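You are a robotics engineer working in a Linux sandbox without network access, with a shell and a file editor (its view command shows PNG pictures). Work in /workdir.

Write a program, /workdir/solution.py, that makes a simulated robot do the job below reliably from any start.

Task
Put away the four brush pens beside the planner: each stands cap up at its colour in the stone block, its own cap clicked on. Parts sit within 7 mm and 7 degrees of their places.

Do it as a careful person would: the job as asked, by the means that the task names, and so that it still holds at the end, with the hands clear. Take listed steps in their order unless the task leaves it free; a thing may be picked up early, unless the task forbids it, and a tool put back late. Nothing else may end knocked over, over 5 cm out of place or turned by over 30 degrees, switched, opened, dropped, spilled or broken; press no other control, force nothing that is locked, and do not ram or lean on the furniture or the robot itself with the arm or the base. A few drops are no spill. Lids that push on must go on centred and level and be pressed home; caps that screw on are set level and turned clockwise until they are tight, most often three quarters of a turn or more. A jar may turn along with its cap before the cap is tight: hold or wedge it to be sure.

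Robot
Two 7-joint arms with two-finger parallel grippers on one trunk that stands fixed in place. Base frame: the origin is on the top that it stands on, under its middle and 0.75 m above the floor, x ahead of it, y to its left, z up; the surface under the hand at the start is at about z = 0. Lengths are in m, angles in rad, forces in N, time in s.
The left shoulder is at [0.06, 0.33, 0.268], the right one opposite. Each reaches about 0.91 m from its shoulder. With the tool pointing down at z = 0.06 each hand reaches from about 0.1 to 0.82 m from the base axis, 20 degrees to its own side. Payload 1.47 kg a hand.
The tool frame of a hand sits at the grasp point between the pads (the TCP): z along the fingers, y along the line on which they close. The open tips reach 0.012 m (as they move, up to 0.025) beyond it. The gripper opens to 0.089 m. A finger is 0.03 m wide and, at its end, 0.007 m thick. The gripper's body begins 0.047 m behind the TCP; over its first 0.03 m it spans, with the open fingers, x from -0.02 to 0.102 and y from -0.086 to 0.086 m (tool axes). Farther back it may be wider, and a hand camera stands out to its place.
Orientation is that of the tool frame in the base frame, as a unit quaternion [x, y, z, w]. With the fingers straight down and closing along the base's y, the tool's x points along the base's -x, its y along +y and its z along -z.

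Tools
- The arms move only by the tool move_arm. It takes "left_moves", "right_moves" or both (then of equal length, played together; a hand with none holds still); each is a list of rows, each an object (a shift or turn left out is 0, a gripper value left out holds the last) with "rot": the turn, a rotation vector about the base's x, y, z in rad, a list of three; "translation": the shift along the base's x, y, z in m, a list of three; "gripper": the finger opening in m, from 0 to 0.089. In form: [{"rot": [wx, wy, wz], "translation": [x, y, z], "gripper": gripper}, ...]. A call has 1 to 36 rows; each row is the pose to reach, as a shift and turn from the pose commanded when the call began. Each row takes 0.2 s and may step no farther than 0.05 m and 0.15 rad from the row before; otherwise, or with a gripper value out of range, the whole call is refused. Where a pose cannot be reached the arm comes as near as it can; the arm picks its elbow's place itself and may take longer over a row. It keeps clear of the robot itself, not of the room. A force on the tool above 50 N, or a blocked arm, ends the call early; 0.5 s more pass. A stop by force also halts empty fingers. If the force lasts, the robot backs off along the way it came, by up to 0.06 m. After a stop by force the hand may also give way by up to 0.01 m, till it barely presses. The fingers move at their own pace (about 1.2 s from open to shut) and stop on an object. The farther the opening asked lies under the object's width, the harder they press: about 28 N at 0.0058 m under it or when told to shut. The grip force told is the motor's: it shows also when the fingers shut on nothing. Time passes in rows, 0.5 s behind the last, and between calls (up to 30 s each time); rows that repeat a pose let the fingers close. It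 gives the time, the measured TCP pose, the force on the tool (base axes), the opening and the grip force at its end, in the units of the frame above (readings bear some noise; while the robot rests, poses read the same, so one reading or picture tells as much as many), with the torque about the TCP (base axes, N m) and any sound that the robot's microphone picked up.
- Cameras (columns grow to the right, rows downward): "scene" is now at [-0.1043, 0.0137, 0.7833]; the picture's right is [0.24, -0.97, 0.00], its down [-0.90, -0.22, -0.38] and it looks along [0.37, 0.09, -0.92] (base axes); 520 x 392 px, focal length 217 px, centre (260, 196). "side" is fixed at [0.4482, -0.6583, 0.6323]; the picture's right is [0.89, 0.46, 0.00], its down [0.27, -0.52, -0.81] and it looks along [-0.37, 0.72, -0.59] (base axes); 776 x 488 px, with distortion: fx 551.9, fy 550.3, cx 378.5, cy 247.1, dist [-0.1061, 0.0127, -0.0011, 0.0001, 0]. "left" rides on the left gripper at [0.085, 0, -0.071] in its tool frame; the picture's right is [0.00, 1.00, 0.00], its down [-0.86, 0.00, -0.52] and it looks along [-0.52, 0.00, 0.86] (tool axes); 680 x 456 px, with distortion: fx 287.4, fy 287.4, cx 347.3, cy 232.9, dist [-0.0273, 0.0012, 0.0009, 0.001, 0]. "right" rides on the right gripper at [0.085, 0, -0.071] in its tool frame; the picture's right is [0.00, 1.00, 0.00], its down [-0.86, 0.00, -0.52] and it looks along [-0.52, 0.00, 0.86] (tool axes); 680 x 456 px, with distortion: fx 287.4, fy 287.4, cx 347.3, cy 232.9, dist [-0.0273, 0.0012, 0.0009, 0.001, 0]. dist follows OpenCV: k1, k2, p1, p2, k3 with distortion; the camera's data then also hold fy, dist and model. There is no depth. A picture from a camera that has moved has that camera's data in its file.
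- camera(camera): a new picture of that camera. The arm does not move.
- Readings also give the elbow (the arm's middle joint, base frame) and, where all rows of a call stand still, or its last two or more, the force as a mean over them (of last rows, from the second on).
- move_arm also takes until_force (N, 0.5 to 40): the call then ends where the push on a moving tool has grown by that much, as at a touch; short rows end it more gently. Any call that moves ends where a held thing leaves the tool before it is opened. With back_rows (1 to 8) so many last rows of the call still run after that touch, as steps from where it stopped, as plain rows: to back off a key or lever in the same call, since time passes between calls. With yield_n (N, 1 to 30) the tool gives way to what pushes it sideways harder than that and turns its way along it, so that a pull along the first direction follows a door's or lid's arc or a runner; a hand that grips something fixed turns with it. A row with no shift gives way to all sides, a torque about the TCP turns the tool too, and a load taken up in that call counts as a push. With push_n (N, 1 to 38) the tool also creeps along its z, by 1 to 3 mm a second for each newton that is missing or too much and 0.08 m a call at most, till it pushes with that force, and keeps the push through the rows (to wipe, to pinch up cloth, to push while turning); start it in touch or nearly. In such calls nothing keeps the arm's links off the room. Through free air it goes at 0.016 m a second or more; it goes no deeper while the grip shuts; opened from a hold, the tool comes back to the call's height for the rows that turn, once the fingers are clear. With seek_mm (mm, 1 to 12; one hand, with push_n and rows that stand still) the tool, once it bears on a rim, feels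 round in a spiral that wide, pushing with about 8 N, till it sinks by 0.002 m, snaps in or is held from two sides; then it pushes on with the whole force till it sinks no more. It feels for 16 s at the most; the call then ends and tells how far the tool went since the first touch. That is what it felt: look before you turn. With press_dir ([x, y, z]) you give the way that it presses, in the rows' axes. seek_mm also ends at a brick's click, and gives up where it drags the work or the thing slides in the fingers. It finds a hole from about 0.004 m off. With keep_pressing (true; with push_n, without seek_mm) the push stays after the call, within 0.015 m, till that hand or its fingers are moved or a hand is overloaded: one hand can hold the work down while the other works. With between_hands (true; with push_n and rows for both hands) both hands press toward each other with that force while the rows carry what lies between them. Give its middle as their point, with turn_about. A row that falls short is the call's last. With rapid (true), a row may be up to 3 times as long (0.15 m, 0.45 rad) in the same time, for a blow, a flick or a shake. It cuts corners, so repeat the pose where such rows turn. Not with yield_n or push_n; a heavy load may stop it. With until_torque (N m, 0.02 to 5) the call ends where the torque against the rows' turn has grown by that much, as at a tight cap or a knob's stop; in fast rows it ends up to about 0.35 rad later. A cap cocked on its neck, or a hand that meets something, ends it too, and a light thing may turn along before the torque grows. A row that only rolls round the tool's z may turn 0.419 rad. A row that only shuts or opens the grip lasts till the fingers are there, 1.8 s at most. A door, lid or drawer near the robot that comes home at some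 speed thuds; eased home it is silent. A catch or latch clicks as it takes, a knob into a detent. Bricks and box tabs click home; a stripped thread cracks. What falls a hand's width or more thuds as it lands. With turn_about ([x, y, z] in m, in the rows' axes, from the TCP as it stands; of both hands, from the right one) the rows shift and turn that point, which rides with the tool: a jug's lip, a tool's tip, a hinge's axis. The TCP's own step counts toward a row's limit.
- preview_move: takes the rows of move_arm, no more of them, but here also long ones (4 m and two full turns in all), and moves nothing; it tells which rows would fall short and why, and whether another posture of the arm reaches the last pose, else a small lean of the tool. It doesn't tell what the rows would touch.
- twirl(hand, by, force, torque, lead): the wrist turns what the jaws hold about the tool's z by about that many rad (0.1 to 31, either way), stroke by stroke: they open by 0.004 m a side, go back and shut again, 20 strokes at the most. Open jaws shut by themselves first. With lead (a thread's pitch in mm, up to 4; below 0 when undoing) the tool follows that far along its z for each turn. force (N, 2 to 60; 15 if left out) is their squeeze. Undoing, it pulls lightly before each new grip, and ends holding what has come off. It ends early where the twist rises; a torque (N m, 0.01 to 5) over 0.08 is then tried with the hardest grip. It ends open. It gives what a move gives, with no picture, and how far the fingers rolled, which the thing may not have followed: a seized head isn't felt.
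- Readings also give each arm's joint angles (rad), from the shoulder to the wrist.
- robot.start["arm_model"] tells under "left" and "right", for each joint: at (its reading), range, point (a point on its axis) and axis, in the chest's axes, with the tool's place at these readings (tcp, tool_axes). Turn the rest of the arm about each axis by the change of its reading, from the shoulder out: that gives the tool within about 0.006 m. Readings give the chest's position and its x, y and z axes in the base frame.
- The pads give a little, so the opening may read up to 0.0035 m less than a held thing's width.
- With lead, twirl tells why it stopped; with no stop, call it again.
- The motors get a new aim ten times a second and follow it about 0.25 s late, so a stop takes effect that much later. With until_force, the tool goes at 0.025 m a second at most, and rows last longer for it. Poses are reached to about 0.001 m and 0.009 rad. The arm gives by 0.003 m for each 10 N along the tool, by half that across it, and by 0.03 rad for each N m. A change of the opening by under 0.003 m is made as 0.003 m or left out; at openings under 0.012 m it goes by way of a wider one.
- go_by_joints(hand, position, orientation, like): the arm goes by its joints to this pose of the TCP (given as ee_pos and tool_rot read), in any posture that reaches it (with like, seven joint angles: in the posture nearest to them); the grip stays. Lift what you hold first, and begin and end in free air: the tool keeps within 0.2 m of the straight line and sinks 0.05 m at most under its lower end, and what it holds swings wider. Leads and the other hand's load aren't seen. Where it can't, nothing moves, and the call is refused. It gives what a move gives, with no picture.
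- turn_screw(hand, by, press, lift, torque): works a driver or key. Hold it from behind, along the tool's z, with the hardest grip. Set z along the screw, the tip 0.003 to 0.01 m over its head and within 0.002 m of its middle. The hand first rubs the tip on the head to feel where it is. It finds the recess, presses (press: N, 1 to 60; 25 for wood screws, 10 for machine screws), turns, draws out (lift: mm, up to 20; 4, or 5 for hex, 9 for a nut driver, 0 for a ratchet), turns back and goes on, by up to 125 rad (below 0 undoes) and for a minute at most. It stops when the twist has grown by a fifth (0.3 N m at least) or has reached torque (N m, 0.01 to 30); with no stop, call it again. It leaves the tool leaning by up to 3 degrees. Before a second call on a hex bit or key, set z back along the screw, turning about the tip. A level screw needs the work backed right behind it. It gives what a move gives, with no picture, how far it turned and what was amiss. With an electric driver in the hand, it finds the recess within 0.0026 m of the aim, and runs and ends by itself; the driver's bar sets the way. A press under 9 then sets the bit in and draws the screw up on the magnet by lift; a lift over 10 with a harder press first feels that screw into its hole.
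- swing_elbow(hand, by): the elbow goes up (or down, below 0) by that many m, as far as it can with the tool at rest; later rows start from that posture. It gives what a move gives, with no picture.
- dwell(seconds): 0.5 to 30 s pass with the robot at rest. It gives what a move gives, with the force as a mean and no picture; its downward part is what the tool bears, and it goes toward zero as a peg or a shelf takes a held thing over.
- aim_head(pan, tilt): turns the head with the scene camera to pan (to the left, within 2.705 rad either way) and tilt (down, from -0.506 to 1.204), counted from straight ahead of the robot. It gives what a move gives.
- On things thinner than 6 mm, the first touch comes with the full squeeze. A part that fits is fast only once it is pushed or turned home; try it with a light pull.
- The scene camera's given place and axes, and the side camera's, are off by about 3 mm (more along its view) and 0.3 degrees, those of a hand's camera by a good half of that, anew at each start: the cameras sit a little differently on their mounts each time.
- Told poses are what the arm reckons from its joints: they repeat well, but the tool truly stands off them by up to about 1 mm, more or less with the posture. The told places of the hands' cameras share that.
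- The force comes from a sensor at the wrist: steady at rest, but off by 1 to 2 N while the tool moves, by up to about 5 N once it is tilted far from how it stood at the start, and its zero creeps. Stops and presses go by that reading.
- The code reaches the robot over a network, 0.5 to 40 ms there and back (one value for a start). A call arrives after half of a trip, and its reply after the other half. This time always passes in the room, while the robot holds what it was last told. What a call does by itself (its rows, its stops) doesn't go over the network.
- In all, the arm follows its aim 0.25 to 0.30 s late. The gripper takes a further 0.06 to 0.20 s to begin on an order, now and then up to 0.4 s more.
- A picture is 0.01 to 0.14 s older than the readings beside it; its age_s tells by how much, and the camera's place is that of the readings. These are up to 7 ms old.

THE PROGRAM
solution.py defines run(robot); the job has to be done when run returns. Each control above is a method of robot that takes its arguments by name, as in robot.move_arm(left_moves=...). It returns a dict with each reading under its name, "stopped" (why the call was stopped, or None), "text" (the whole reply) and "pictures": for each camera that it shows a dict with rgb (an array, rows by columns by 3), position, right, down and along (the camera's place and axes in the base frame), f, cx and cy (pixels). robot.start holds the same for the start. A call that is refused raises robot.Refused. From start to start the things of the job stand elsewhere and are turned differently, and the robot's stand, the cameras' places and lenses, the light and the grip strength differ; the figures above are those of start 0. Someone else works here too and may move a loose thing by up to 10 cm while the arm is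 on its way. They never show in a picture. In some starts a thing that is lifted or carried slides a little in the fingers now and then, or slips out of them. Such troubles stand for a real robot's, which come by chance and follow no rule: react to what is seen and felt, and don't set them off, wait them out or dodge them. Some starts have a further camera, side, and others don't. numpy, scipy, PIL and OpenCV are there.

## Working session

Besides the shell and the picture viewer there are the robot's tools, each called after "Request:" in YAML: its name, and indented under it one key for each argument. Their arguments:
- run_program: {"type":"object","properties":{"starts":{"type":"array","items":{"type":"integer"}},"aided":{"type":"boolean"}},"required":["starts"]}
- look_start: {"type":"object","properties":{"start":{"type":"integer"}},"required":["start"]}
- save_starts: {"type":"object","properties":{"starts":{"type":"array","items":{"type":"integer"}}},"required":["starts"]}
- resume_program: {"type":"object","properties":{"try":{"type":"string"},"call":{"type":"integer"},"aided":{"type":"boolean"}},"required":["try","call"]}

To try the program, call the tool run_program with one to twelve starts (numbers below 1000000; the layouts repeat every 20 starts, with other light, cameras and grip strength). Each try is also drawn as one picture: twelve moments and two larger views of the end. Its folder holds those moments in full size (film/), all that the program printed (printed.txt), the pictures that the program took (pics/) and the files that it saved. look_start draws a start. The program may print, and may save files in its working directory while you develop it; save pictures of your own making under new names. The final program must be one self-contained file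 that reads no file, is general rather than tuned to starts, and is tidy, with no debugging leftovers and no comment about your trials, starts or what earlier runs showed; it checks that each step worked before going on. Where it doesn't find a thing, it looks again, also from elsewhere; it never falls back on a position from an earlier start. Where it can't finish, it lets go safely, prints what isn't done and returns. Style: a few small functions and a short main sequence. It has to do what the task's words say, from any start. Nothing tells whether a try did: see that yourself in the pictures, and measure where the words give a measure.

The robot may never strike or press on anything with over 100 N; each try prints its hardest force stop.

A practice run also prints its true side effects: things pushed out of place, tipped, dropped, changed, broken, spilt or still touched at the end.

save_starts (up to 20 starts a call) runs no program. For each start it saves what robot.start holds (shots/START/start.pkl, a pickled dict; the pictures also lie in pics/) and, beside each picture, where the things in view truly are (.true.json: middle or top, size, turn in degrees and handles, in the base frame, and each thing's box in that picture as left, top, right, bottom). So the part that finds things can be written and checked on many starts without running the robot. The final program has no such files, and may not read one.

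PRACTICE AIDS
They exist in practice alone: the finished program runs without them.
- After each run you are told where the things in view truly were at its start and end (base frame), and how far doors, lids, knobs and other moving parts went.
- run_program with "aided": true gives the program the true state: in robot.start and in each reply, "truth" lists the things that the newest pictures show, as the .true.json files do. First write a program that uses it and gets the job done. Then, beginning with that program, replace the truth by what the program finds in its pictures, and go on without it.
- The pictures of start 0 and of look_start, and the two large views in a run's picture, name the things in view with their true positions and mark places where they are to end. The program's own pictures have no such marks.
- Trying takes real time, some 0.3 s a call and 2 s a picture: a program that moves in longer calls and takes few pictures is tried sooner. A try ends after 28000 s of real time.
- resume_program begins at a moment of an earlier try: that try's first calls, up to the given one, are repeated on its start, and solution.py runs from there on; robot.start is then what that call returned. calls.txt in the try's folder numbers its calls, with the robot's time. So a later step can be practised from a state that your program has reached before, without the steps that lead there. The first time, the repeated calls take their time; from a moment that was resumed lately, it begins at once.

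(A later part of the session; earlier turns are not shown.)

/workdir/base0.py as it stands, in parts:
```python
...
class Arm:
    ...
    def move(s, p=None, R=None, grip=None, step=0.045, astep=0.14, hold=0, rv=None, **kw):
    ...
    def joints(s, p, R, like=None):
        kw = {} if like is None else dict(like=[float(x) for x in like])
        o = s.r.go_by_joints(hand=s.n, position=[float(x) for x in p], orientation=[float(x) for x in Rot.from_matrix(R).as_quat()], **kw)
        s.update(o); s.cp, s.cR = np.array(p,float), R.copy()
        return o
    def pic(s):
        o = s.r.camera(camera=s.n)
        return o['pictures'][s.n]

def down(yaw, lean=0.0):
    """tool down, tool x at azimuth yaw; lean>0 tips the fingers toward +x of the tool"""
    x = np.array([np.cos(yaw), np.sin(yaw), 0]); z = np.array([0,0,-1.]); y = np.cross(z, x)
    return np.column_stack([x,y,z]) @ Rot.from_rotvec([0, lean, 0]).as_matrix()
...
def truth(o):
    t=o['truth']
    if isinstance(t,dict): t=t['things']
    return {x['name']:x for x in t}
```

View /workdir/v/a.png

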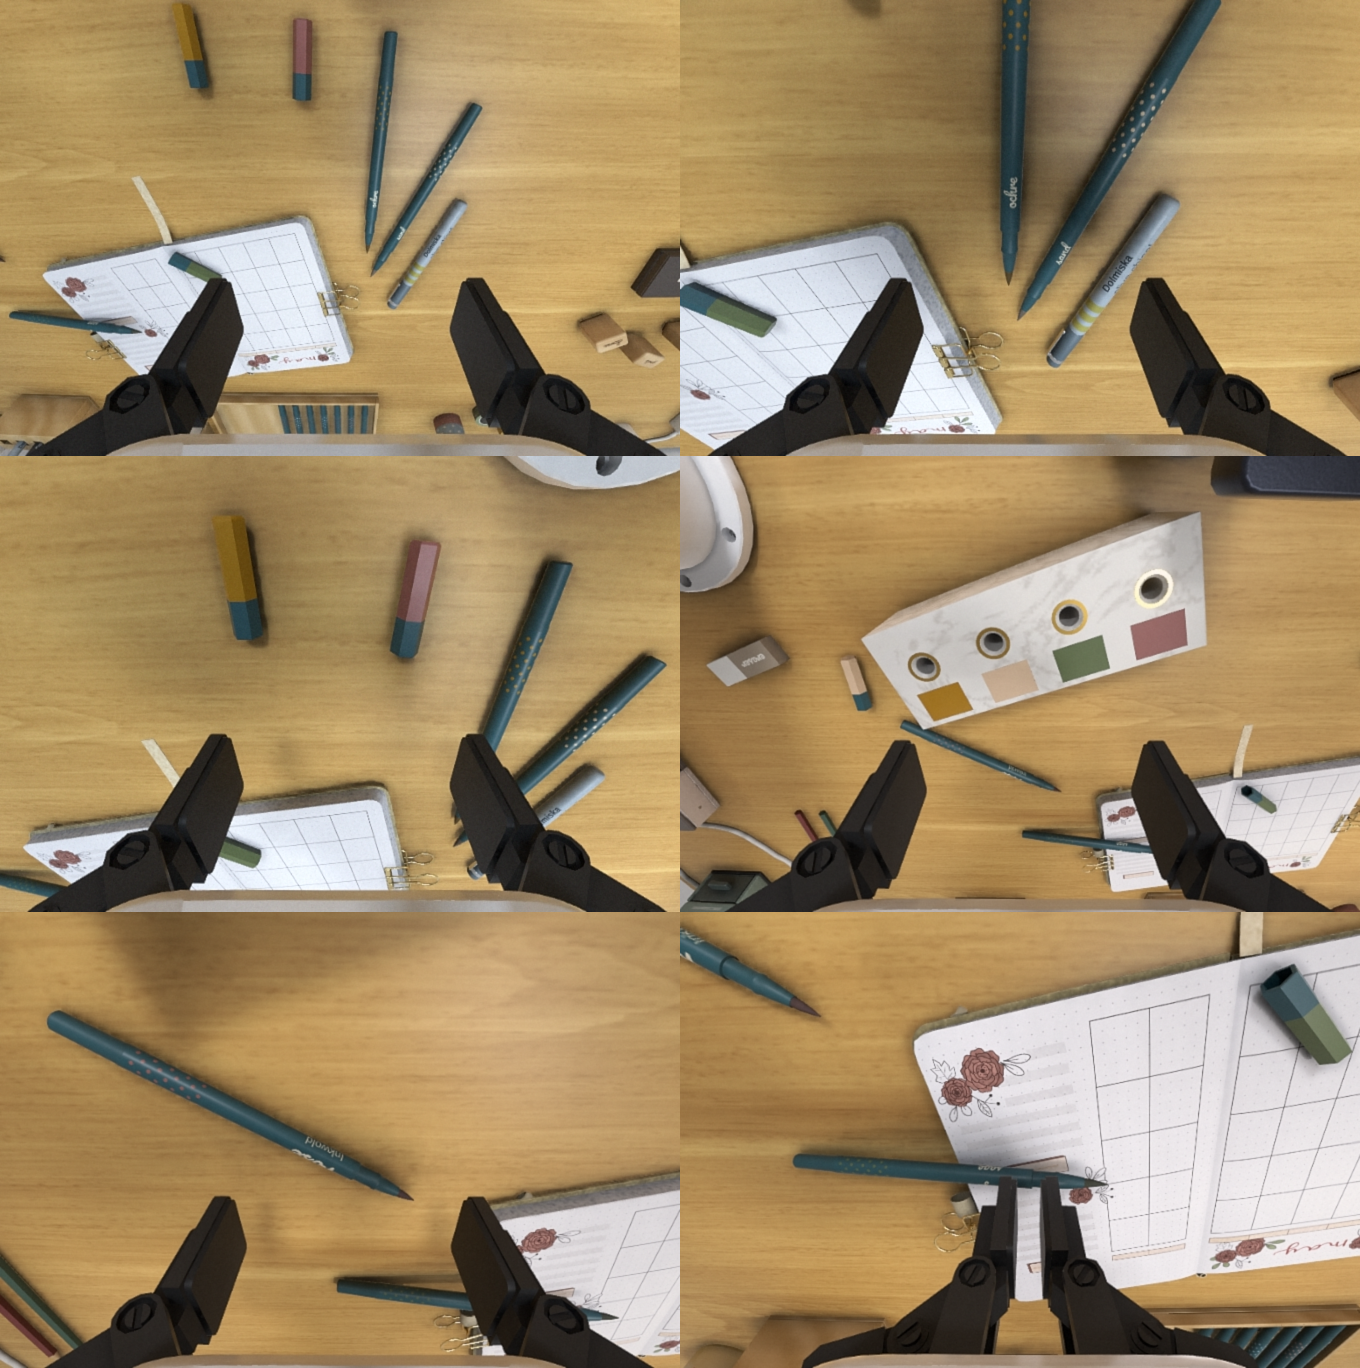

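```bash
cd /workdir; cat > vis0.py <<'EOF'
import numpy as np, cv2
def project(pic,P):
    P=np.asarray(P,float)-pic['position']
    z=P@pic['along']; x=P@pic['right']/z; y=P@pic['down']/z
    k1,k2,p1,p2,k3=pic.get('dist',np.zeros(5)); r2=x*x+y*y; s=1+k1*r2+k2*r2**2+k3*r2**3
    u=x*s+2*p1*x*y+p2*(r2+2*x*x); v=y*s+p1*(r2+2*y*y)+2*p2*x*y
    return np.stack([pic['f']*u+pic['cx'],pic.get('fy',pic['f'])*v+pic['cy']],-1)
def warp(pic,o,a,b,w,h,res):
    X,Y=np.meshgrid((np.arange(w)-w/2+.5)*res,(np.arange(h)-h/2+.5)*res)
    uv=project(pic,np.array(o)+X[...,None]*np.array(a)+Y[...,None]*np.array(b)).astype(np.float32)
    return cv2.remap(pic['rgb'],uv[...,0]-.5,uv[...,1]-.5,cv2.INTER_CUBIC)
def grid(im,step):
    im=im.copy(); h,w=im.shape[:2]
    for x in range((w//2)%step,w,step): im[:8,x]=(255,0,0); im[h//2-2:h//2+2,x]=(255,0,0)
    for y in range((h//2)%step,h,step): im[y,:8]=(255,0,0); im[y,w//2-2:w//2+2]=(255,0,0)
    return im
EOF
python3 -c "
from vis0 import *
import pickle
P=pickle.load(open('runs/003_start0/pics.pkl','rb'))
def ax(d): d=np.radians(d); return [np.cos(d),np.sin(d),0],[np.sin(d),-np.cos(d),0]
a=grid(warp(P['d'],[.143,-.087,.056],*ax(110),1050,420,.0002),50)
b=grid(warp(P['e'],[.291,-.13,.005],*ax(59),1050,140,.0002),50)
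c=grid(warp(P['b'],[.274,.36,.005],*ax(-24),1050,140,.0002),50)
d=grid(warp(P['c'],[.165,.27,.006],*ax(-5),1050,200,.0001),100)
cv2.imwrite('v/a.png',np.vstack([a,b,c,d])[...,::-1])
"
```

```text
(no output)
```

View /workdir/v/a.png

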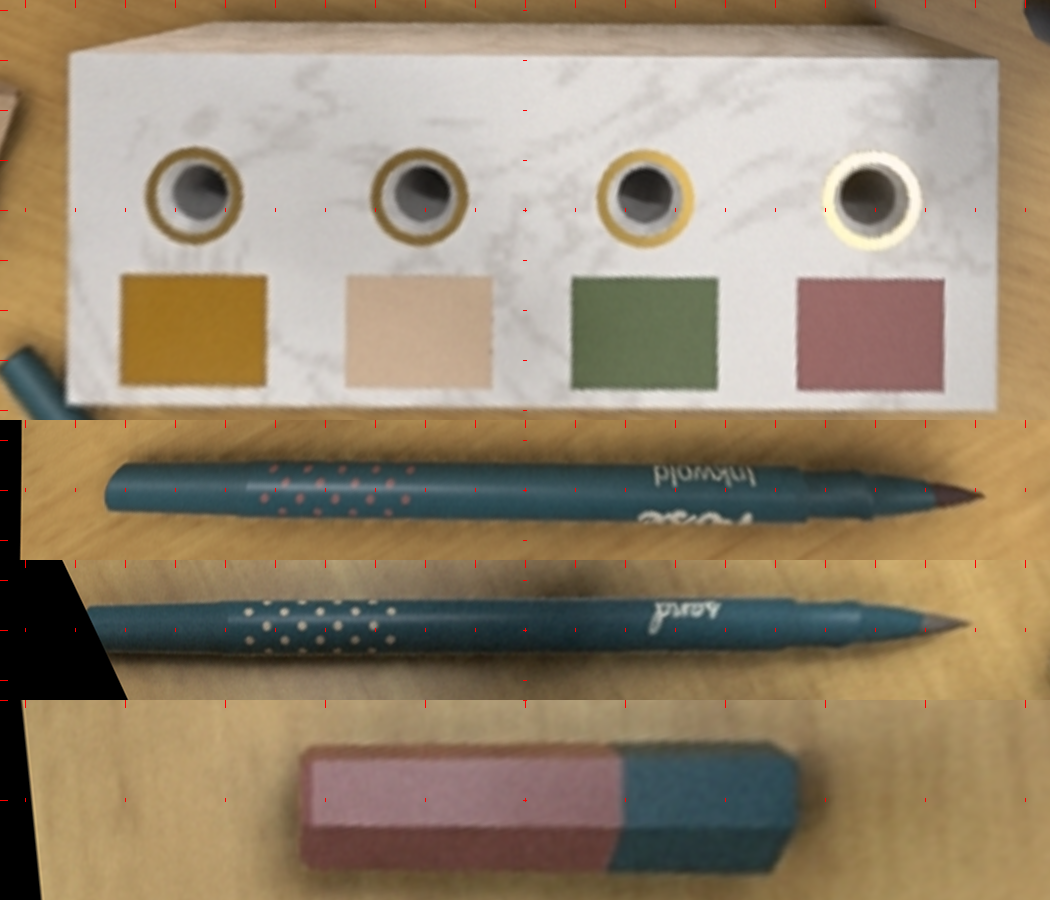

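```bash
cd /workdir; cat > kin0.py <<'EOF'
import numpy as np
from scipy.spatial.transform import Rotation as Rot
class Chain:
    def __init__(s, start, name):
        m = start['arm_model'][name]; c = np.array(start['chest position'])
        s.at=np.array(m['at']); s.lo,s.hi=np.array(m['range']).T
        s.pt=np.array(m['point'])+c; s.ax=np.array(m['axis']); s.ax/=np.linalg.norm(s.ax,axis=1)[:,None]
        s.tcp=np.array(m['tcp'])+c; s.R0=Rot.from_matrix(np.array(m['tool_axes']).T).as_matrix()
    def fk(s,q):
        q=np.atleast_2d(q); n=len(q); R=np.tile(np.eye(3),(n,1,1)); t=np.zeros((n,3)); P=[];A=[]
        for i in range(7):
            p=R@s.pt[i]+t; a=R@s.ax[i]; P.append(p);A.append(a)
            R=Rot.from_rotvec(a*(q[:,i]-s.at[i])[:,None]).as_matrix()@R
            t=p-R@s.pt[i]
        return R@s.tcp+t, R@s.R0, np.stack(P,1), np.stack(A,1)
    def ik(s,p,R,q,it=40):
        q=np.array(q,float)
        for k in range(it):
            t,Q,P,A=s.fk(q)
            e=np.hstack([p-t,0.3*Rot.from_matrix(R@Q.transpose(0,2,1)).as_rotvec()])
            J=np.concatenate([np.cross(A,t[:,None]-P),0.3*A],2).transpose(0,2,1)
            dq=(J.transpose(0,2,1)@np.linalg.solve(J@J.transpose(0,2,1)+4e-4*np.eye(6),e[...,None]))[...,0]
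            q=np.clip(q+dq/np.maximum(1,np.abs(dq).max(1,keepdims=True)/0.4),s.lo,s.hi)
        return q,np.linalg.norm(e,axis=1)
EOF
cat > t.py <<'EOF'
from kin0 import *
from base0 import down
import pickle,time
np.set_printoptions(precision=2,suppress=True,linewidth=200)
st=pickle.load(open('shots/1/start.pkl','rb'))
print(st['arm_model']['left']['axis'][0],st['arm_model']['right']['axis'][0])
rng=np.random.default_rng(0)
def horiz(az,up=1):
    z=np.array([np.cos(az),np.sin(az),0]); x=np.array([0,0,up]); return np.column_stack([x,np.cross(z,x),z])
for n in ['left','right']:
    C=Chain(st,n)
    for up,z in [(1,0.11),(1,0.2),(-1,0.2)]:
      for az in range(90,300,30):
        R=horiz(np.radians(az),up); p=np.array([.2,-.12,z])
        q0=rng.uniform(C.lo,C.hi,(300,7))
        q,e=C.ik(p,R,q0); t,Q,P,A=C.fk(q)
        m=np.minimum(q-C.lo,C.hi-q).min(1)
        ok=(e<1e-3)&(P[:,4,2]>z)&(P[:,3,2]>.35)&(np.abs(q[:,2])<1.6)
        if not ok.any(): print(n,up,z,az,'none'); continue
        sc=np.where(ok,np.minimum(m,.5)+P[:,3,2],-9); i=sc.argmax()
        print(n,up,z,az,q[i],'m%.2f'%m[i],'elbow',P[i,3],'wrist',P[i,4])
EOF
time python3 t.py
```

```text
[0.0, 0.0, -1.0] [0.0, 0.0, 1.0]
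left 1 0.11 90 none
left 1 0.11 120 none
left 1 0.11 150 none
left 1 0.11 180 [ 0.71  1.02  0.15  1.41  0.87  1.98 -2.52] m0.53 elbow [0.27 0.14 0.38] wrist [ 0.45 -0.08  0.17]
left 1 0.11 210 [ 0.04  0.92  0.77  2.02  0.89  1.27 -2.52] m0.53 elbow [0.31 0.28 0.42] wrist [0.39 0.04 0.17]
left 1 0.11 240 [ 1.46  0.64 -0.71  2.44  1.99  1.88 -2.82] m0.23 elbow [0.12 0.13 0.48] wrist [0.3  0.11 0.18]
left 1 0.11 270 [-0.39  1.05  1.11  2.63  2.27  0.86  2.54] m0.52 elbow [0.32 0.39 0.39] wrist [0.24 0.13 0.17]
left 1 0.2 90 none
left 1 0.2 120 none
left 1 0.2 150 none
left 1 0.2 180 [ 0.64  0.83  0.23  1.49  0.9   2.02 -2.4 ] m0.66 elbow [0.25 0.17 0.43] wrist [ 0.45 -0.07  0.26]
left 1 0.2 210 [ 0.31  0.53  0.46  2.06  1.17  1.58 -2.51] m0.54 elbow [0.23 0.25 0.5 ] wrist [0.39 0.04 0.26]
left 1 0.2 240 [ 2.05  0.69 -1.34  2.56  2.12  2.04 -2.52] m0.53 elbow [0.02 0.13 0.49] wrist [0.29 0.12 0.26]
left 1 0.2 270 [-0.64  0.98  1.51  2.69  2.48  0.67  2.58] m0.47 elbow [0.29 0.43 0.43] wrist [0.24 0.13 0.26]
left -1 0.2 90 none
left -1 0.2 120 none
left -1 0.2 150 none
left -1 0.2 180 [0.79 0.82 0.02 1.48 1.   2.11 0.68] m1.00 elbow [0.23 0.15 0.43] wrist [ 0.45 -0.07  0.26]
left -1 0.2 210 [ 0.73  0.49 -0.01  2.05  1.3   1.76  0.58] m1.11 elbow [0.2  0.21 0.5 ] wrist [0.39 0.04 0.26]
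left -1 0.2 240 [ 0.83  0.19 -0.08  2.51  1.78  1.49  0.43] m0.65 elbow [0.14 0.25 0.55] wrist [0.3  0.11 0.27]
left -1 0.2 270 [ 2.47 -0.39 -1.52  2.77  2.47  1.03 -0.07] m0.39 elbow [0.18 0.36 0.54] wrist [0.21 0.13 0.28]
right 1 0.11 90 [ 0.66  0.42 -0.79  3.    1.44  1.85  2.94] m0.11 elbow [ 0.2  -0.26  0.52] wrist [ 0.21 -0.37  0.18]
right 1 0.11 120 [-1.37  0.94  1.06  2.78  0.41  1.02 -2.52] m0.38 elbow [ 0.16 -0.57  0.42] wrist [ 0.28 -0.36  0.17]
right 1 0.11 150 [-0.76  0.83  0.9   2.42  0.38  1.43 -2.53] m0.52 elbow [ 0.26 -0.46  0.44] wrist [ 0.39 -0.28  0.17]
right 1 0.11 180 [-0.34  0.93  0.82  2.1   0.19  1.74 -2.47] m0.58 elbow [ 0.31 -0.38  0.42] wrist [ 0.45 -0.17  0.17]
right 1 0.11 210 [ 0.05  0.99  0.76  1.85  0.    2.02 -2.53] m0.53 elbow [ 0.32 -0.28  0.4 ] wrist [ 0.44 -0.03  0.17]
right 1 0.11 240 [ 1.72  1.07 -0.81  1.75  0.2   2.19  2.56] m0.49 elbow [ 0.06 -0.05  0.38] wrist [0.29 0.11 0.17]
right 1 0.11 270 [ 2.07  1.03 -0.83  1.9  -0.02  1.96  2.45] m0.61 elbow [-0.03 -0.07  0.39] wrist [0.15 0.13 0.17]
right 1 0.2 90 none
right 1 0.2 120 [ 0.93 -0.05 -1.    2.79  1.    1.74 -2.81] m0.25 elbow [ 0.1  -0.34  0.56] wrist [ 0.3  -0.35  0.27]
right 1 0.2 150 [-0.97  0.57  1.17  2.47  0.56  1.63 -2.49] m0.57 elbow [ 0.2  -0.45  0.5 ] wrist [ 0.39 -0.28  0.26]
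right 1 0.2 180 [-0.54  0.79  1.06  2.15  0.29  1.86 -2.36] m0.70 elbow [ 0.28 -0.41  0.46] wrist [ 0.45 -0.17  0.25]
right 1 0.2 210 [-0.02  0.79  0.85  1.89  0.13  2.16 -2.5 ] m0.55 elbow [ 0.29 -0.3   0.45] wrist [ 0.44 -0.04  0.26]
right 1 0.2 240 [ 1.82  0.91 -0.94  1.79  0.07  2.32  2.5 ] m0.56 elbow [ 0.04 -0.08  0.42] wrist [0.28 0.12 0.26]
right 1 0.2 270 [ 2.09  0.78 -0.88  1.95 -0.18  2.09  2.47] m0.59 elbow [-0.02 -0.11  0.45] wrist [0.15 0.13 0.26]
right -1 0.2 90 none
right -1 0.2 120 [ 1.55  0.36 -1.6   2.76  1.11  2.08  0.17] m0.40 elbow [ 0.11 -0.23  0.54] wrist [ 0.31 -0.34  0.27]
right -1 0.2 150 [-0.01  0.24  0.2   2.43  0.76  1.9   0.36] m0.73 elbow [ 0.18 -0.32  0.54] wrist [ 0.4  -0.27  0.27]
right -1 0.2 180 [0.29 0.44 0.17 2.11 0.51 2.07 0.34] m1.03 elbow [ 0.22 -0.27  0.51] wrist [ 0.45 -0.15  0.27]
right -1 0.2 210 [0.7  0.57 0.03 1.87 0.26 2.25 0.19] m0.85 elbow [ 0.21 -0.2   0.49] wrist [ 0.42 -0.01  0.27]
right -1 0.2 240 [ 1.02  0.61 -0.    1.79 -0.04  2.31 -0.03] m0.80 elbow [ 0.17 -0.15  0.48] wrist [0.32 0.09 0.28]
right -1 0.2 270 [ 1.4   0.55 -0.1   1.92 -0.32  2.21 -0.25] m0.90 elbow [ 0.1  -0.14  0.49] wrist [0.18 0.13 0.27]
real	0m3.160s
user	0m3.105s
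sys	0m0.071s
```

```bash
cd /workdir; cat > exp.py <<'EOF'
def horiz(az,up=1):
    z=np.array([np.cos(az),np.sin(az),0]); x=np.array([0,0,up]); return np.column_stack([x,np.cross(z,x),z])
Z=np.array([0,0,1.])
def brief(A,tag):
    o=A.o; print(tag,'p',A.p,'w',A.w,'gf',o[A.n+'_grip_force'],'f',A.f,'q',A.q,'stop',o['stopped'],[l for l in o['text'].split('\n') if not l.startswith(('left','right','chest','head','time'))], {k:o[k] for k in o if 'sound' in k})
def run(robot):
    np.set_printoptions(precision=4,suppress=True,linewidth=200)
    T=truth(robot.start); pics={}
    L=Arm(robot,'left'); Rr=Arm(robot,'right')
    b=T['stone pen block']; y=np.radians(b['yaw']); a=np.array([np.cos(y),np.sin(y),0]); bb=np.array([a[1],-a[0],0])
    hole=np.array(b['centre'])-0.0675*a-0.007*bb+0.028*Z; print('hole',hole)
    Rr.move([0.35,-0.5,0.3]); brief(Rr,'park')
    pen=T['ochre brush pen']; az=np.radians(pen['yaw']+90); d=np.array([np.cos(az),np.sin(az),0]); g=np.array(pen['centre'])+0.005*d
    g[2]=0.10
    L.joints([g[0],g[1],0.25],down(az),like=[0.3,-0.5,0,2.6,0,1.0,0.5]); brief(L,'over')
    L.move(g,grip=0.035); pics['a']=L.pic()
    g[2]=0.0265; L.move(g); brief(L,'down')
    L.move(grip=0.0); brief(L,'closed'); pics['b']=L.pic()
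    L.move(g+0.25*Z); brief(L,'up'); pics['c']=L.pic()
    R=horiz(np.radians(200)); off=np.array([-0.0895-0.005,0,0.0215])
    L.joints(hole+0.12*Z-R@off,R,like=[0.7,0.6,0,1.8,1,1.9,-2.5]); brief(L,'turned'); pics['d']=L.pic()
    L.move(hole+0.01*Z-R@off); brief(L,'above'); pics['e']=L.pic(); pics['s1']=robot.camera(camera='side')['pictures']['side']
    L.move(hole-0.06*Z-R@off,until_force=4); brief(L,'in'); pics['f']=L.pic()
    o=robot.camera(camera='side'); pics['s2']=o['pictures']['side']; print(truth(o)['ochre brush pen'])
    L.move(grip=0.04); brief(L,'open'); 
    L.move(L.cp-0.05*R[:,2]+0.05*Z); pics['g']=L.pic()
    o=robot.camera(camera='side'); pics['s3']=o['pictures']['side']; print(truth(o)['ochre brush pen'])
    pickle.dump(pics,open('pics.pkl','wb'))
EOF
cat base0.py exp.py > solution.py
cat > mont.py <<'EOF'
import sys,pickle,cv2,numpy as np
P=pickle.load(open(sys.argv[1],'rb')); keys=sys.argv[2].split(',') if len(sys.argv)>2 else list(P)
cols=int(sys.argv[3]) if len(sys.argv)>3 else 2; sc=float(sys.argv[4]) if len(sys.argv)>4 else 1
a=[]
for k in keys:
    im=cv2.resize(P[k]['rgb'][...,::-1],(int(680*sc),int(456*sc)),interpolation=cv2.INTER_AREA); cv2.putText(im,k,(5,20),0,.7,(0,0,255),2); a.append(im)
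while len(a)%cols: a.append(a[0]*0)
cv2.imwrite('v/a.png',np.vstack([np.hstack(a[i:i+cols]) for i in range(0,len(a),cols)]))
EOF
```

```text
(no output)
```

Request:
run_program:
  starts: [1]
  aided: true

```text
start 1: the program ran to its end; ended at 22 s after 21 calls; force stops 0; side effects: none; picture: runs/004_start1/film.png
truly, at the start (base frame, m): stone pen block middle [0.186, -0.125, 0.028], turned 120.0 degrees; ochre brush pen middle [0.295, 0.265, 0.005], turned -88.0 degrees; sand brush pen middle [0.324, 0.31, 0.005], turned -114.0 degrees; sage brush pen middle [0.428, -0.078, 0.017], turned 2.0 degrees; rose brush pen middle [0.367, -0.167, 0.005], turned 154.0 degrees; ochre pen cap middle [0.226, 0.129, 0.006], turned -85.0 degrees; sand pen cap middle [0.251, -0.285, 0.006], turned -90.0 degrees; sage pen cap middle [0.363, 0.091, 0.017], turned 139.0 degrees; rose pen cap middle [0.206, 0.22, 0.006], turned -90.0 degrees; left calendar page middle [0.433, 0.145, 0.012], its own corners [[0.324, 0.199, 0.014], [0.34, 0.062, 0.009], [0.544, 0.09, 0.009], [0.524, 0.226, 0.014]], 100% lying open; binder clip lever middle [0.421, 0.214, 0.015], turned to 32.2 degrees (shut 0.0, open 67.0); planner cover middle [0.432, 0.148, 0.007], turned to 177.9 degrees (shut 0.0, open 180.0); wire binder clip middle [0.42, 0.225, 0.002], turned 95.0 degrees; right calendar page middle [0.452, 0.007, 0.013], its own corners [[0.34, 0.062, 0.009], [0.361, -0.074, 0.014], [0.561, -0.047, 0.014], [0.544, 0.09, 0.009]], 100% lying open; olive highlighter cap middle [0.429, 0.305, 0.006], turned 67.0 degrees; planner middle [0.454, 0.002, 0.007], turned -82.0 degrees
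truly, at the end (base frame, m): stone pen block middle [0.186, -0.125, 0.028], turned 120.0 degrees; ochre brush pen middle [0.214, -0.189, 0.102], turned 117.0 degrees; sand brush pen middle [0.324, 0.31, 0.005], turned -114.0 degrees; sage brush pen middle [0.428, -0.078, 0.017], turned 2.0 degrees; rose brush pen middle [0.367, -0.167, 0.005], turned 154.0 degrees; ochre pen cap middle [0.226, 0.129, 0.006], turned -85.0 degrees; sand pen cap middle [0.251, -0.285, 0.006], turned -90.0 degrees; sage pen cap middle [0.363, 0.091, 0.017], turned 139.0 degrees; rose pen cap middle [0.206, 0.22, 0.006], turned -90.0 degrees; label printer's power key middle [0.316, -0.534, 0.039], slid to -0.0 (shut 0.0, open 0.002); cassette flap middle [0.39, -0.56, 0.035], turned to -0.0 degrees (shut 0.0, open 110.0); print key middle [0.316, -0.582, 0.039], slid to -0.0 (shut 0.0, open 0.002); eraser middle [0.23, -0.37, 0.006], turned -70.0 degrees; binder clip lever middle [0.48, -0.063, 0.015], turned to 31.4 degrees (shut 0.0, open 68.0); label printer middle [0.36, -0.56, 0.018], turned -90.0 degrees; wire binder clip middle [0.482, -0.075, 0.002], turned -82.0 degrees
truly, parts that move: binder clip lever turns from 0 (shut) to 67 (open) degrees: 32.2 at the start, 32.2 to 32.2 on the way, 32.2 at the end; planner cover turns from 0 (shut) to 180 (open) degrees: 177.9 at the start, 177.9 to 177.9 on the way, 177.9 at the end; label printer's power key slides from 0 (shut) to 2 (open) mm: -0 at the start, -0 to -0 on the way, -0 at the end; cassette flap turns from 0 (shut) to 110 (open) degrees: -0 at the start, -0 to -0 on the way, -0 at the end; print key slides from 0 (shut) to 2 (open) mm: -0 at the start, -0 to -0 on the way, -0 at the end; binder clip lever turns from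 0 (shut) to 68 (open) degrees: 31.4 at the start, 31.4 to 31.4 on the way, 31.4 at the end
hole [ 0.2137 -0.187   0.056 ]
park p [ 0.3501 -0.4997  0.3005] w 0.0888 gf 0.0 f [0.  0.1 0. ] q [ 0.963 -1.126 -0.878  2.215 -0.789  1.775 -2.859] stop None [] {}
over p [0.2999 0.265  0.2497] w 0.0888 gf 0.1 f [-0.2 -0.1  0.1] q [ 0.3   -0.824 -0.03   2.642 -0.019  1.319  0.319] stop None [] {}
down p [0.2995 0.2655 0.0265] w 0.0351 gf 0.2 f [-0.2  0.   0. ] q [ 0.284 -0.257 -0.026  3.028 -0.024  0.374  0.316] stop None [] {}
closed p [0.2995 0.2656 0.0265] w 0.0099 gf 27.8 f [-0.1  0.   0. ] q [ 0.283 -0.257 -0.026  3.028 -0.024  0.372  0.316] stop None [] {}
up p [0.2991 0.265  0.2757] w 0.0099 gf 28.0 f [-0.2  0.  -0.4] q [ 0.298 -0.819 -0.023  2.566 -0.017  1.398  0.321] stop None [] {}
turned p [ 0.234  -0.1794  0.27  ] w 0.0099 gf 28.1 f [-2.5  1.1  2.5] q [ 0.681  0.648  0.113  1.59   1.229  1.878 -2.276] stop None [] {}
above p [ 0.2344 -0.1798  0.1612] w 0.0099 gf 28.0 f [-2.3  0.7  2.8] q [ 0.707  0.857  0.093  1.546  1.178  1.822 -2.44 ] stop None [] {}
STOP stopped in row 1 (left hand): the force on the tool changed by as much as was asked; the commanded pose now lies on the row's line, as far along as the tool got
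in p [ 0.2336 -0.1797  0.1437] w 0.0099 gf 28.3 f [-2.4  0.7  2.3] q [ 0.703  0.894  0.096  1.534  1.169  1.808 -2.464] stop stopped in row 1 (left hand): the force on the tool changed by as much as was asked; the commanded pose now lies on the row's line, as far along as the tool got ["stopped in row 1 (left hand): the force on the tool changed by as much as was asked; the commanded pose now lies on the row's line, as far along as the tool got"] {}
{'name': 'ochre brush pen', 'centre': [0.213, -0.187, 0.14], 'size': [0.01, 0.01, 0.179], 'yaw': 110.0, 'tilt': 0, 'foot_top_z': [0.05, 0.229]}
open p [ 0.2336 -0.1797  0.1437] w 0.04 gf 0.0 f [-2.5  1.   2.6] q [ 0.702  0.899  0.099  1.532  1.171  1.813 -2.463] stop None [] {}
{'name': 'ochre brush pen', 'centre': [0.214, -0.189, 0.102], 'size': [0.01, 0.01, 0.179], 'yaw': 117.0, 'tilt': 0, 'foot_top_z': [0.012, 0.191]}
```

```bash
cd /workdir; python3 mont.py runs/004_start1/pics.pkl a,b,c,d,e,g,s1,s3
```

```text
(no output)
```

View /workdir/v/a.png

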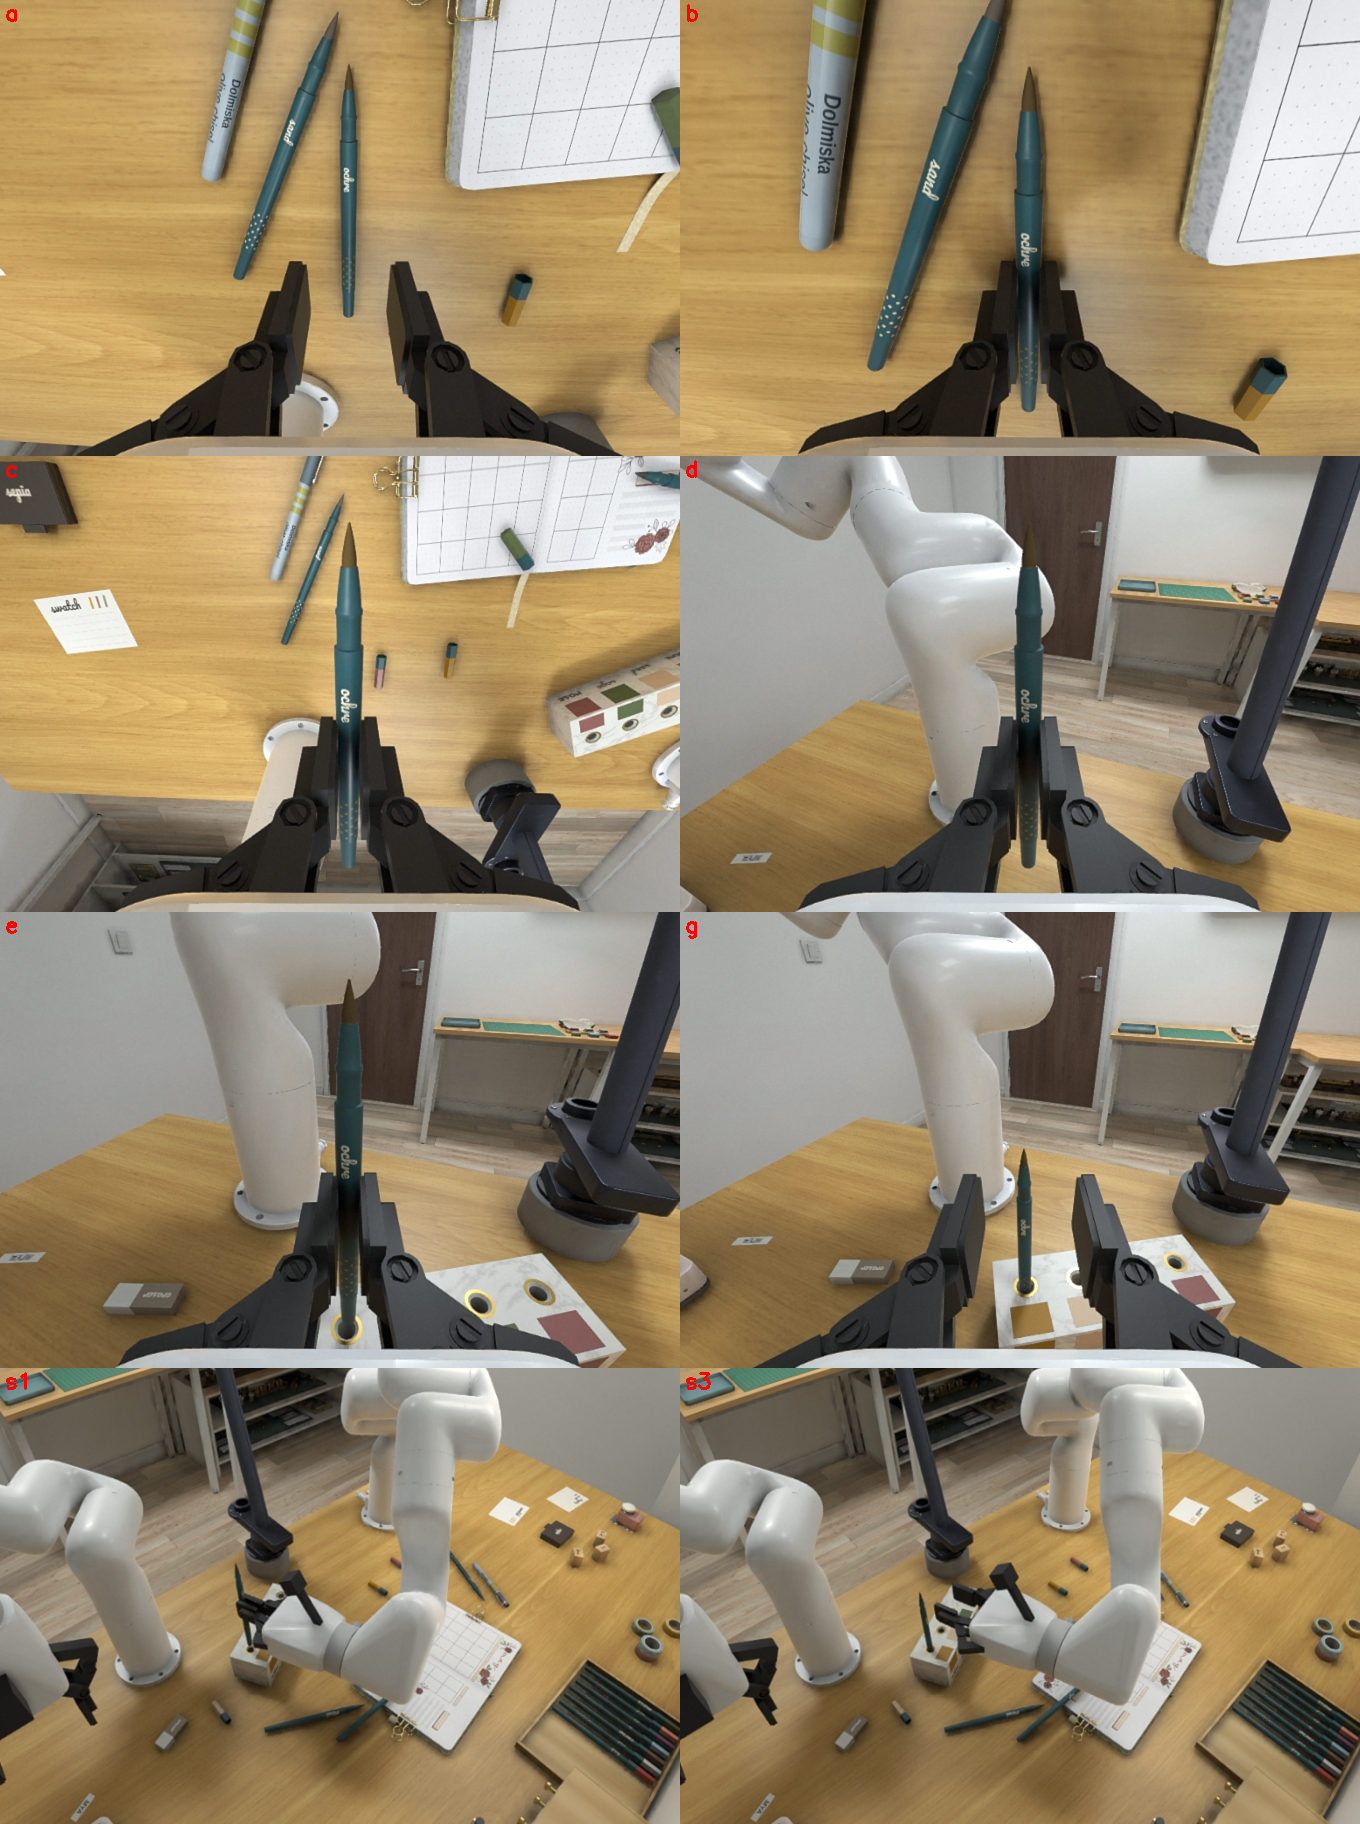

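```bash
cd /workdir; cat > common.py <<'EOF'
def horiz(az,up=1):
    z=np.array([np.cos(az),np.sin(az),0]); x=np.array([0,0,up]); return np.column_stack([x,np.cross(z,x),z])
Z=np.array([0,0,1.])
np.set_printoptions(precision=4,suppress=True,linewidth=200)
def brief(A,tag):
    o=A.o; print(tag,'p',A.p,'w',A.w,'gf',o[A.n+'_grip_force'],'f',A.f,'m',o[A.n+'_moment'],[l[:150] for l in o['text'].split('\n') if not l.startswith(('left','right','chest','head','time'))], {k:o[k] for k in o if 'sound' in k})
EOF
cat > exp.py <<'EOF'
def run(robot):
    T=truth(robot.camera(camera='side')); pics={}
    L=Arm(robot,'left')
    cap=T['ochre pen cap']; az=np.radians(cap['yaw']+90); d=np.array([np.cos(az),np.sin(az),0]); g=np.array(cap['centre'])-0.004*d
    L.move(L.cp+0.12*Z)
    L.joints([g[0],g[1],0.25],down(az),like=[0.8,-0.5,0,2.6,0,1.0,0.5]); brief(L,'over')
    g[2]=0.10; L.move(g,grip=0.035); pics['a']=L.pic()
    g[2]=0.0265; L.move(g); brief(L,'down')
    L.move(grip=0.0); brief(L,'closed'); pics['b']=L.pic()
    L.move(g+0.25*Z); brief(L,'up'); pics['c']=L.pic()
    tip=np.array([0.214,-0.191,0.191])
    R=horiz(np.radians(200),-1); off=np.array([0.028,0,0.0205])
    L.joints(tip+0.06*Z-R@off,R,like=[0.7,0.6,0,1.8,1,1.9,0.6]); brief(L,'turned'); pics['d']=L.pic()
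    L.move(tip+0.004*Z-R@off); brief(L,'above'); pics['e']=L.pic()
    for k in range(4):
        L.move(tip-0.06*Z-R@off,until_force=[3,6,10,15][k]); brief(L,'in'); 
        o=robot.camera(camera='side'); print(truth(o)['ochre brush pen'],truth(o)['ochre pen cap'])
        if k==0: pics['f']=L.pic()
    pics['s2']=o['pictures']['side'];  pics['g']=L.pic()
    L.move(grip=0.04); brief(L,'open'); 
    L.move(L.cp-0.05*R[:,2]+0.03*Z); pics['h']=L.pic()
    o=robot.camera(camera='side'); pics['s3']=o['pictures']['side']; print(truth(o)['ochre brush pen'],truth(o)['ochre pen cap'])
    pickle.dump(pics,open('pics.pkl','wb'))
EOF
cat base0.py common.py exp.py > solution.py
```

```text
(no output)
```

Request:
resume_program:
  try: "runs/004_start1"
  call: 21
  aided: true

```text
start 1: the program ran to its end; ended at 45 s after 28 calls; force stops 0; side effects: none; picture: runs/005_start1/film.png
truly, at the start (base frame, m): stone pen block middle [0.186, -0.125, 0.028], turned 120.0 degrees; ochre brush pen middle [0.295, 0.265, 0.005], turned -88.0 degrees; sand brush pen middle [0.324, 0.31, 0.005], turned -114.0 degrees; sage brush pen middle [0.428, -0.078, 0.017], turned 2.0 degrees; rose brush pen middle [0.367, -0.167, 0.005], turned 154.0 degrees; ochre pen cap middle [0.226, 0.129, 0.006], turned -85.0 degrees; sand pen cap middle [0.251, -0.285, 0.006], turned -90.0 degrees; sage pen cap middle [0.363, 0.091, 0.017], turned 139.0 degrees; rose pen cap middle [0.206, 0.22, 0.006], turned -90.0 degrees; left calendar page middle [0.433, 0.145, 0.012], its own corners [[0.324, 0.199, 0.014], [0.34, 0.062, 0.009], [0.544, 0.09, 0.009], [0.524, 0.226, 0.014]], 100% lying open; binder clip lever middle [0.421, 0.214, 0.015], turned to 32.2 degrees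 (shut 0.0, open 67.0); planner cover middle [0.432, 0.148, 0.007], turned to 177.9 degrees (shut 0.0, open 180.0); wire binder clip middle [0.42, 0.225, 0.002], turned 95.0 degrees; right calendar page middle [0.452, 0.007, 0.013], its own corners [[0.34, 0.062, 0.009], [0.361, -0.074, 0.014], [0.561, -0.047, 0.014], [0.544, 0.09, 0.009]], 100% lying open; olive highlighter cap middle [0.429, 0.305, 0.006], turned 67.0 degrees; planner middle [0.454, 0.002, 0.007], turned -82.0 degrees
truly, at the end (base frame, m): stone pen block middle [0.186, -0.125, 0.028], turned 120.0 degrees; ochre brush pen middle [0.215, -0.188, 0.102], turned 117.0 degrees; sand brush pen middle [0.324, 0.31, 0.005], turned -114.0 degrees; sage brush pen middle [0.428, -0.078, 0.017], turned 2.0 degrees; rose brush pen middle [0.367, -0.167, 0.005], turned 154.0 degrees; ochre pen cap middle [0.215, -0.188, 0.177], turned -70.0 degrees; sand pen cap middle [0.251, -0.285, 0.006], turned -90.0 degrees; sage pen cap middle [0.363, 0.091, 0.017], turned 139.0 degrees; rose pen cap middle [0.206, 0.22, 0.006], turned -90.0 degrees; label printer's power key middle [0.316, -0.534, 0.039], slid to -0.0 (shut 0.0, open 0.002); cassette flap middle [0.39, -0.56, 0.035], turned to -0.0 degrees (shut 0.0, open 110.0); print key middle [0.316, -0.582, 0.039], slid to -0.0 (shut 0.0, open 0.002); label printer middle [0.36, -0.56, 0.018], turned -90.0 degrees; eraser middle [0.23, -0.37, 0.006], turned -70.0 degrees; binder clip lever middle [0.48, -0.063, 0.015], turned to 31.4 degrees (shut 0.0, open 68.0); wire binder clip middle [0.482, -0.075, 0.002], turned -82.0 degrees
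truly, parts that move: binder clip lever turns from 0 (shut) to 67 (open) degrees: 32.2 at the start, 32.2 to 32.2 on the way, 32.2 at the end; planner cover turns from 0 (shut) to 180 (open) degrees: 177.9 at the start, 177.9 to 177.9 on the way, 177.9 at the end; label printer's power key slides from 0 (shut) to 2 (open) mm: -0 at the start, -0 to -0 on the way, -0 at the end; cassette flap turns from 0 (shut) to 110 (open) degrees: -0 at the start, -0 to -0 on the way, -0 at the end; print key slides from 0 (shut) to 2 (open) mm: -0 at the start, -0 to -0 on the way, -0 at the end; binder clip lever turns from 0 (shut) to 68 (open) degrees: 31.4 at the start, 31.4 to 31.4 on the way, 31.4 at the end
in row 1 (left hand): the force on the tool changed by as much as was asked; the commanded pose now lies on the row's line, as far along as the tool got
in p [ 0.2327 -0.1848  0.1831] w 0.0132 gf 27.8 f [-2.3  1.   4.4] m [0.11, -0.29, 0.26] ["stopped in row 1 (left hand): the force on the tool changed by as much as was asked; the commanded pose now lies on the row's line, as far along as th"] {}
{'name': 'ochre brush pen', 'centre': [0.214, -0.19, 0.101], 'size': [0.01, 0.01, 0.179], 'yaw': 117.0, 'tilt': 1, 'foot_top_z': [0.012, 0.191]} {'name': 'ochre pen cap', 'centre': [0.213, -0.192, 0.178], 'size': [0.014, 0.012, 0.048], 'yaw': -70.0, 'tilt': 0, 'foot_top_z': [0.154, 0.202]}
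STOP stopped in row 1 (left hand): the force on the tool changed by as much as was asked; the commanded pose now lies on the row's line, as far along as the tool got
in p [ 0.2328 -0.1844  0.1822] w 0.0132 gf 27.8 f [-2.2  1.9  3.5] m [0.23, -0.33, 0.23] ['heard: snap', "stopped in row 1 (left hand): the force on the tool changed by as much as was asked; the commanded pose now lies on the row's line, as far along as th"] {}
{'name': 'ochre brush pen', 'centre': [0.214, -0.19, 0.102], 'size': [0.01, 0.01, 0.179], 'yaw': 117.0, 'tilt': 1, 'foot_top_z': [0.012, 0.191]} {'name': 'ochre pen cap', 'centre': [0.213, -0.191, 0.177], 'size': [0.014, 0.012, 0.048], 'yaw': -70.0, 'tilt': 0, 'foot_top_z': [0.153, 0.201]}
STOP stopped in row 1 (left hand): the force on the tool changed by as much as was asked; the commanded pose now lies on the row's line, as far along as the tool got
in p [ 0.2323 -0.1846  0.1819] w 0.0132 gf 28.0 f [-2.4  1.5  4.9] m [0.19, -0.26, 0.22] ["stopped in row 1 (left hand): the force on the tool changed by as much as was asked; the commanded pose now lies on the row's line, as far along as th"] {}
{'name': 'ochre brush pen', 'centre': [0.214, -0.19, 0.101], 'size': [0.01, 0.01, 0.179], 'yaw': 117.0, 'tilt': 1, 'foot_top_z': [0.012, 0.191]} {'name': 'ochre pen cap', 'centre': [0.213, -0.192, 0.177], 'size': [0.014, 0.012, 0.048], 'yaw': -70.0, 'tilt': 1, 'foot_top_z': [0.153, 0.201]}
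open p [ 0.2335 -0.1837  0.1819] w 0.04 gf 0.1 f [-2.2  1.   2.5] m [0.12, -0.34, 0.26] [] {}
{'name': 'ochre brush pen', 'centre': [0.215, -0.188, 0.102], 'size': [0.01, 0.01, 0.179], 'yaw': 117.0, 'tilt': 0, 'foot_top_z': [0.012, 0.191]} {'name': 'ochre pen cap', 'centre': [0.215, -0.188, 0.177], 'size': [0.014, 0.012, 0.048], 'yaw': -70.0, 'tilt': 0, 'foot_top_z': [0.153, 0.201]}
```

```bash
cd /workdir; cut -c1-260 runs/005_start1/printed.txt | head -12; python3 mont.py runs/005_start1/pics.pkl a,b,d,e,g,h
```

```text
over p [0.222  0.129  0.2501] w 0.04 gf 0.1 f [-0.1  0.1  0. ] m [-0.02, -0.01, 0.0] [] {}
down p [0.2217 0.1287 0.0262] w 0.0349 gf 0.0 f [-0.1  0.1  0. ] m [-0.02, -0.02, 0.0] [] {}
closed p [0.2216 0.1288 0.0262] w 0.0132 gf 27.4 f [0.  0.1 0. ] m [-0.02, 0.01, 0.0] [] {}
up p [0.2221 0.129  0.276 ] w 0.0132 gf 28.1 f [0.  0.1 0. ] m [-0.01, 0.0, -0.01] [] {}
turned p [ 0.2333 -0.184   0.2791] w 0.0132 gf 28.0 f [-2.5  1.2  2.2] m [0.11, -0.31, 0.3] [] {}
above p [ 0.2329 -0.1841  0.223 ] w 0.0132 gf 28.3 f [-2.3  0.9  2.8] m [0.14, -0.39, 0.25] [] {}
STOP stopped in row 2 (left hand): the force on the tool changed by as much as was asked; the commanded pose now lies on the row's line, as far along as the tool got
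in p [ 0.233  -0.1838  0.1833] w 0.0132 gf 27.8 f [-2.3  0.9  4.1] m [0.11, -0.3, 0.24] ["stopped in row 2 (left hand): the force on the tool changed by as much as was asked; the commanded pose now lies on the row's line, as far along as th"] {}
{'name': 'ochre brush pen', 'centre': [0.214, -0.189, 0.101], 'size': [0.01, 0.01, 0.179], 'yaw': 117.0, 'tilt': 1, 'foot_top_z': [0.012, 0.191]} {'name': 'ochre pen cap', 'centre': [0.213, -0.191, 0.178], 'size': [0.014, 0.012, 0.048], 'yaw': -70.0, 'tilt': 0
STOP stopped in row 1 (left hand): the force on the tool changed by as much as was asked; the commanded pose now lies on the row's line, as far along as the tool got
in p [ 0.2327 -0.1848  0.1831] w 0.0132 gf 27.8 f [-2.3  1.   4.4] m [0.11, -0.29, 0.26] ["stopped in row 1 (left hand): the force on the tool changed by as much as was asked; the commanded pose now lies on the row's line, as far along as th"] {}
{'name': 'ochre brush pen', 'centre': [0.214, -0.19, 0.101], 'size': [0.01, 0.01, 0.179], 'yaw': 117.0, 'tilt': 1, 'foot_top_z': [0.012, 0.191]} {'name': 'ochre pen cap', 'centre': [0.213, -0.192, 0.178], 'size': [0.014, 0.012, 0.048], 'yaw': -70.0, 'tilt': 0,
```

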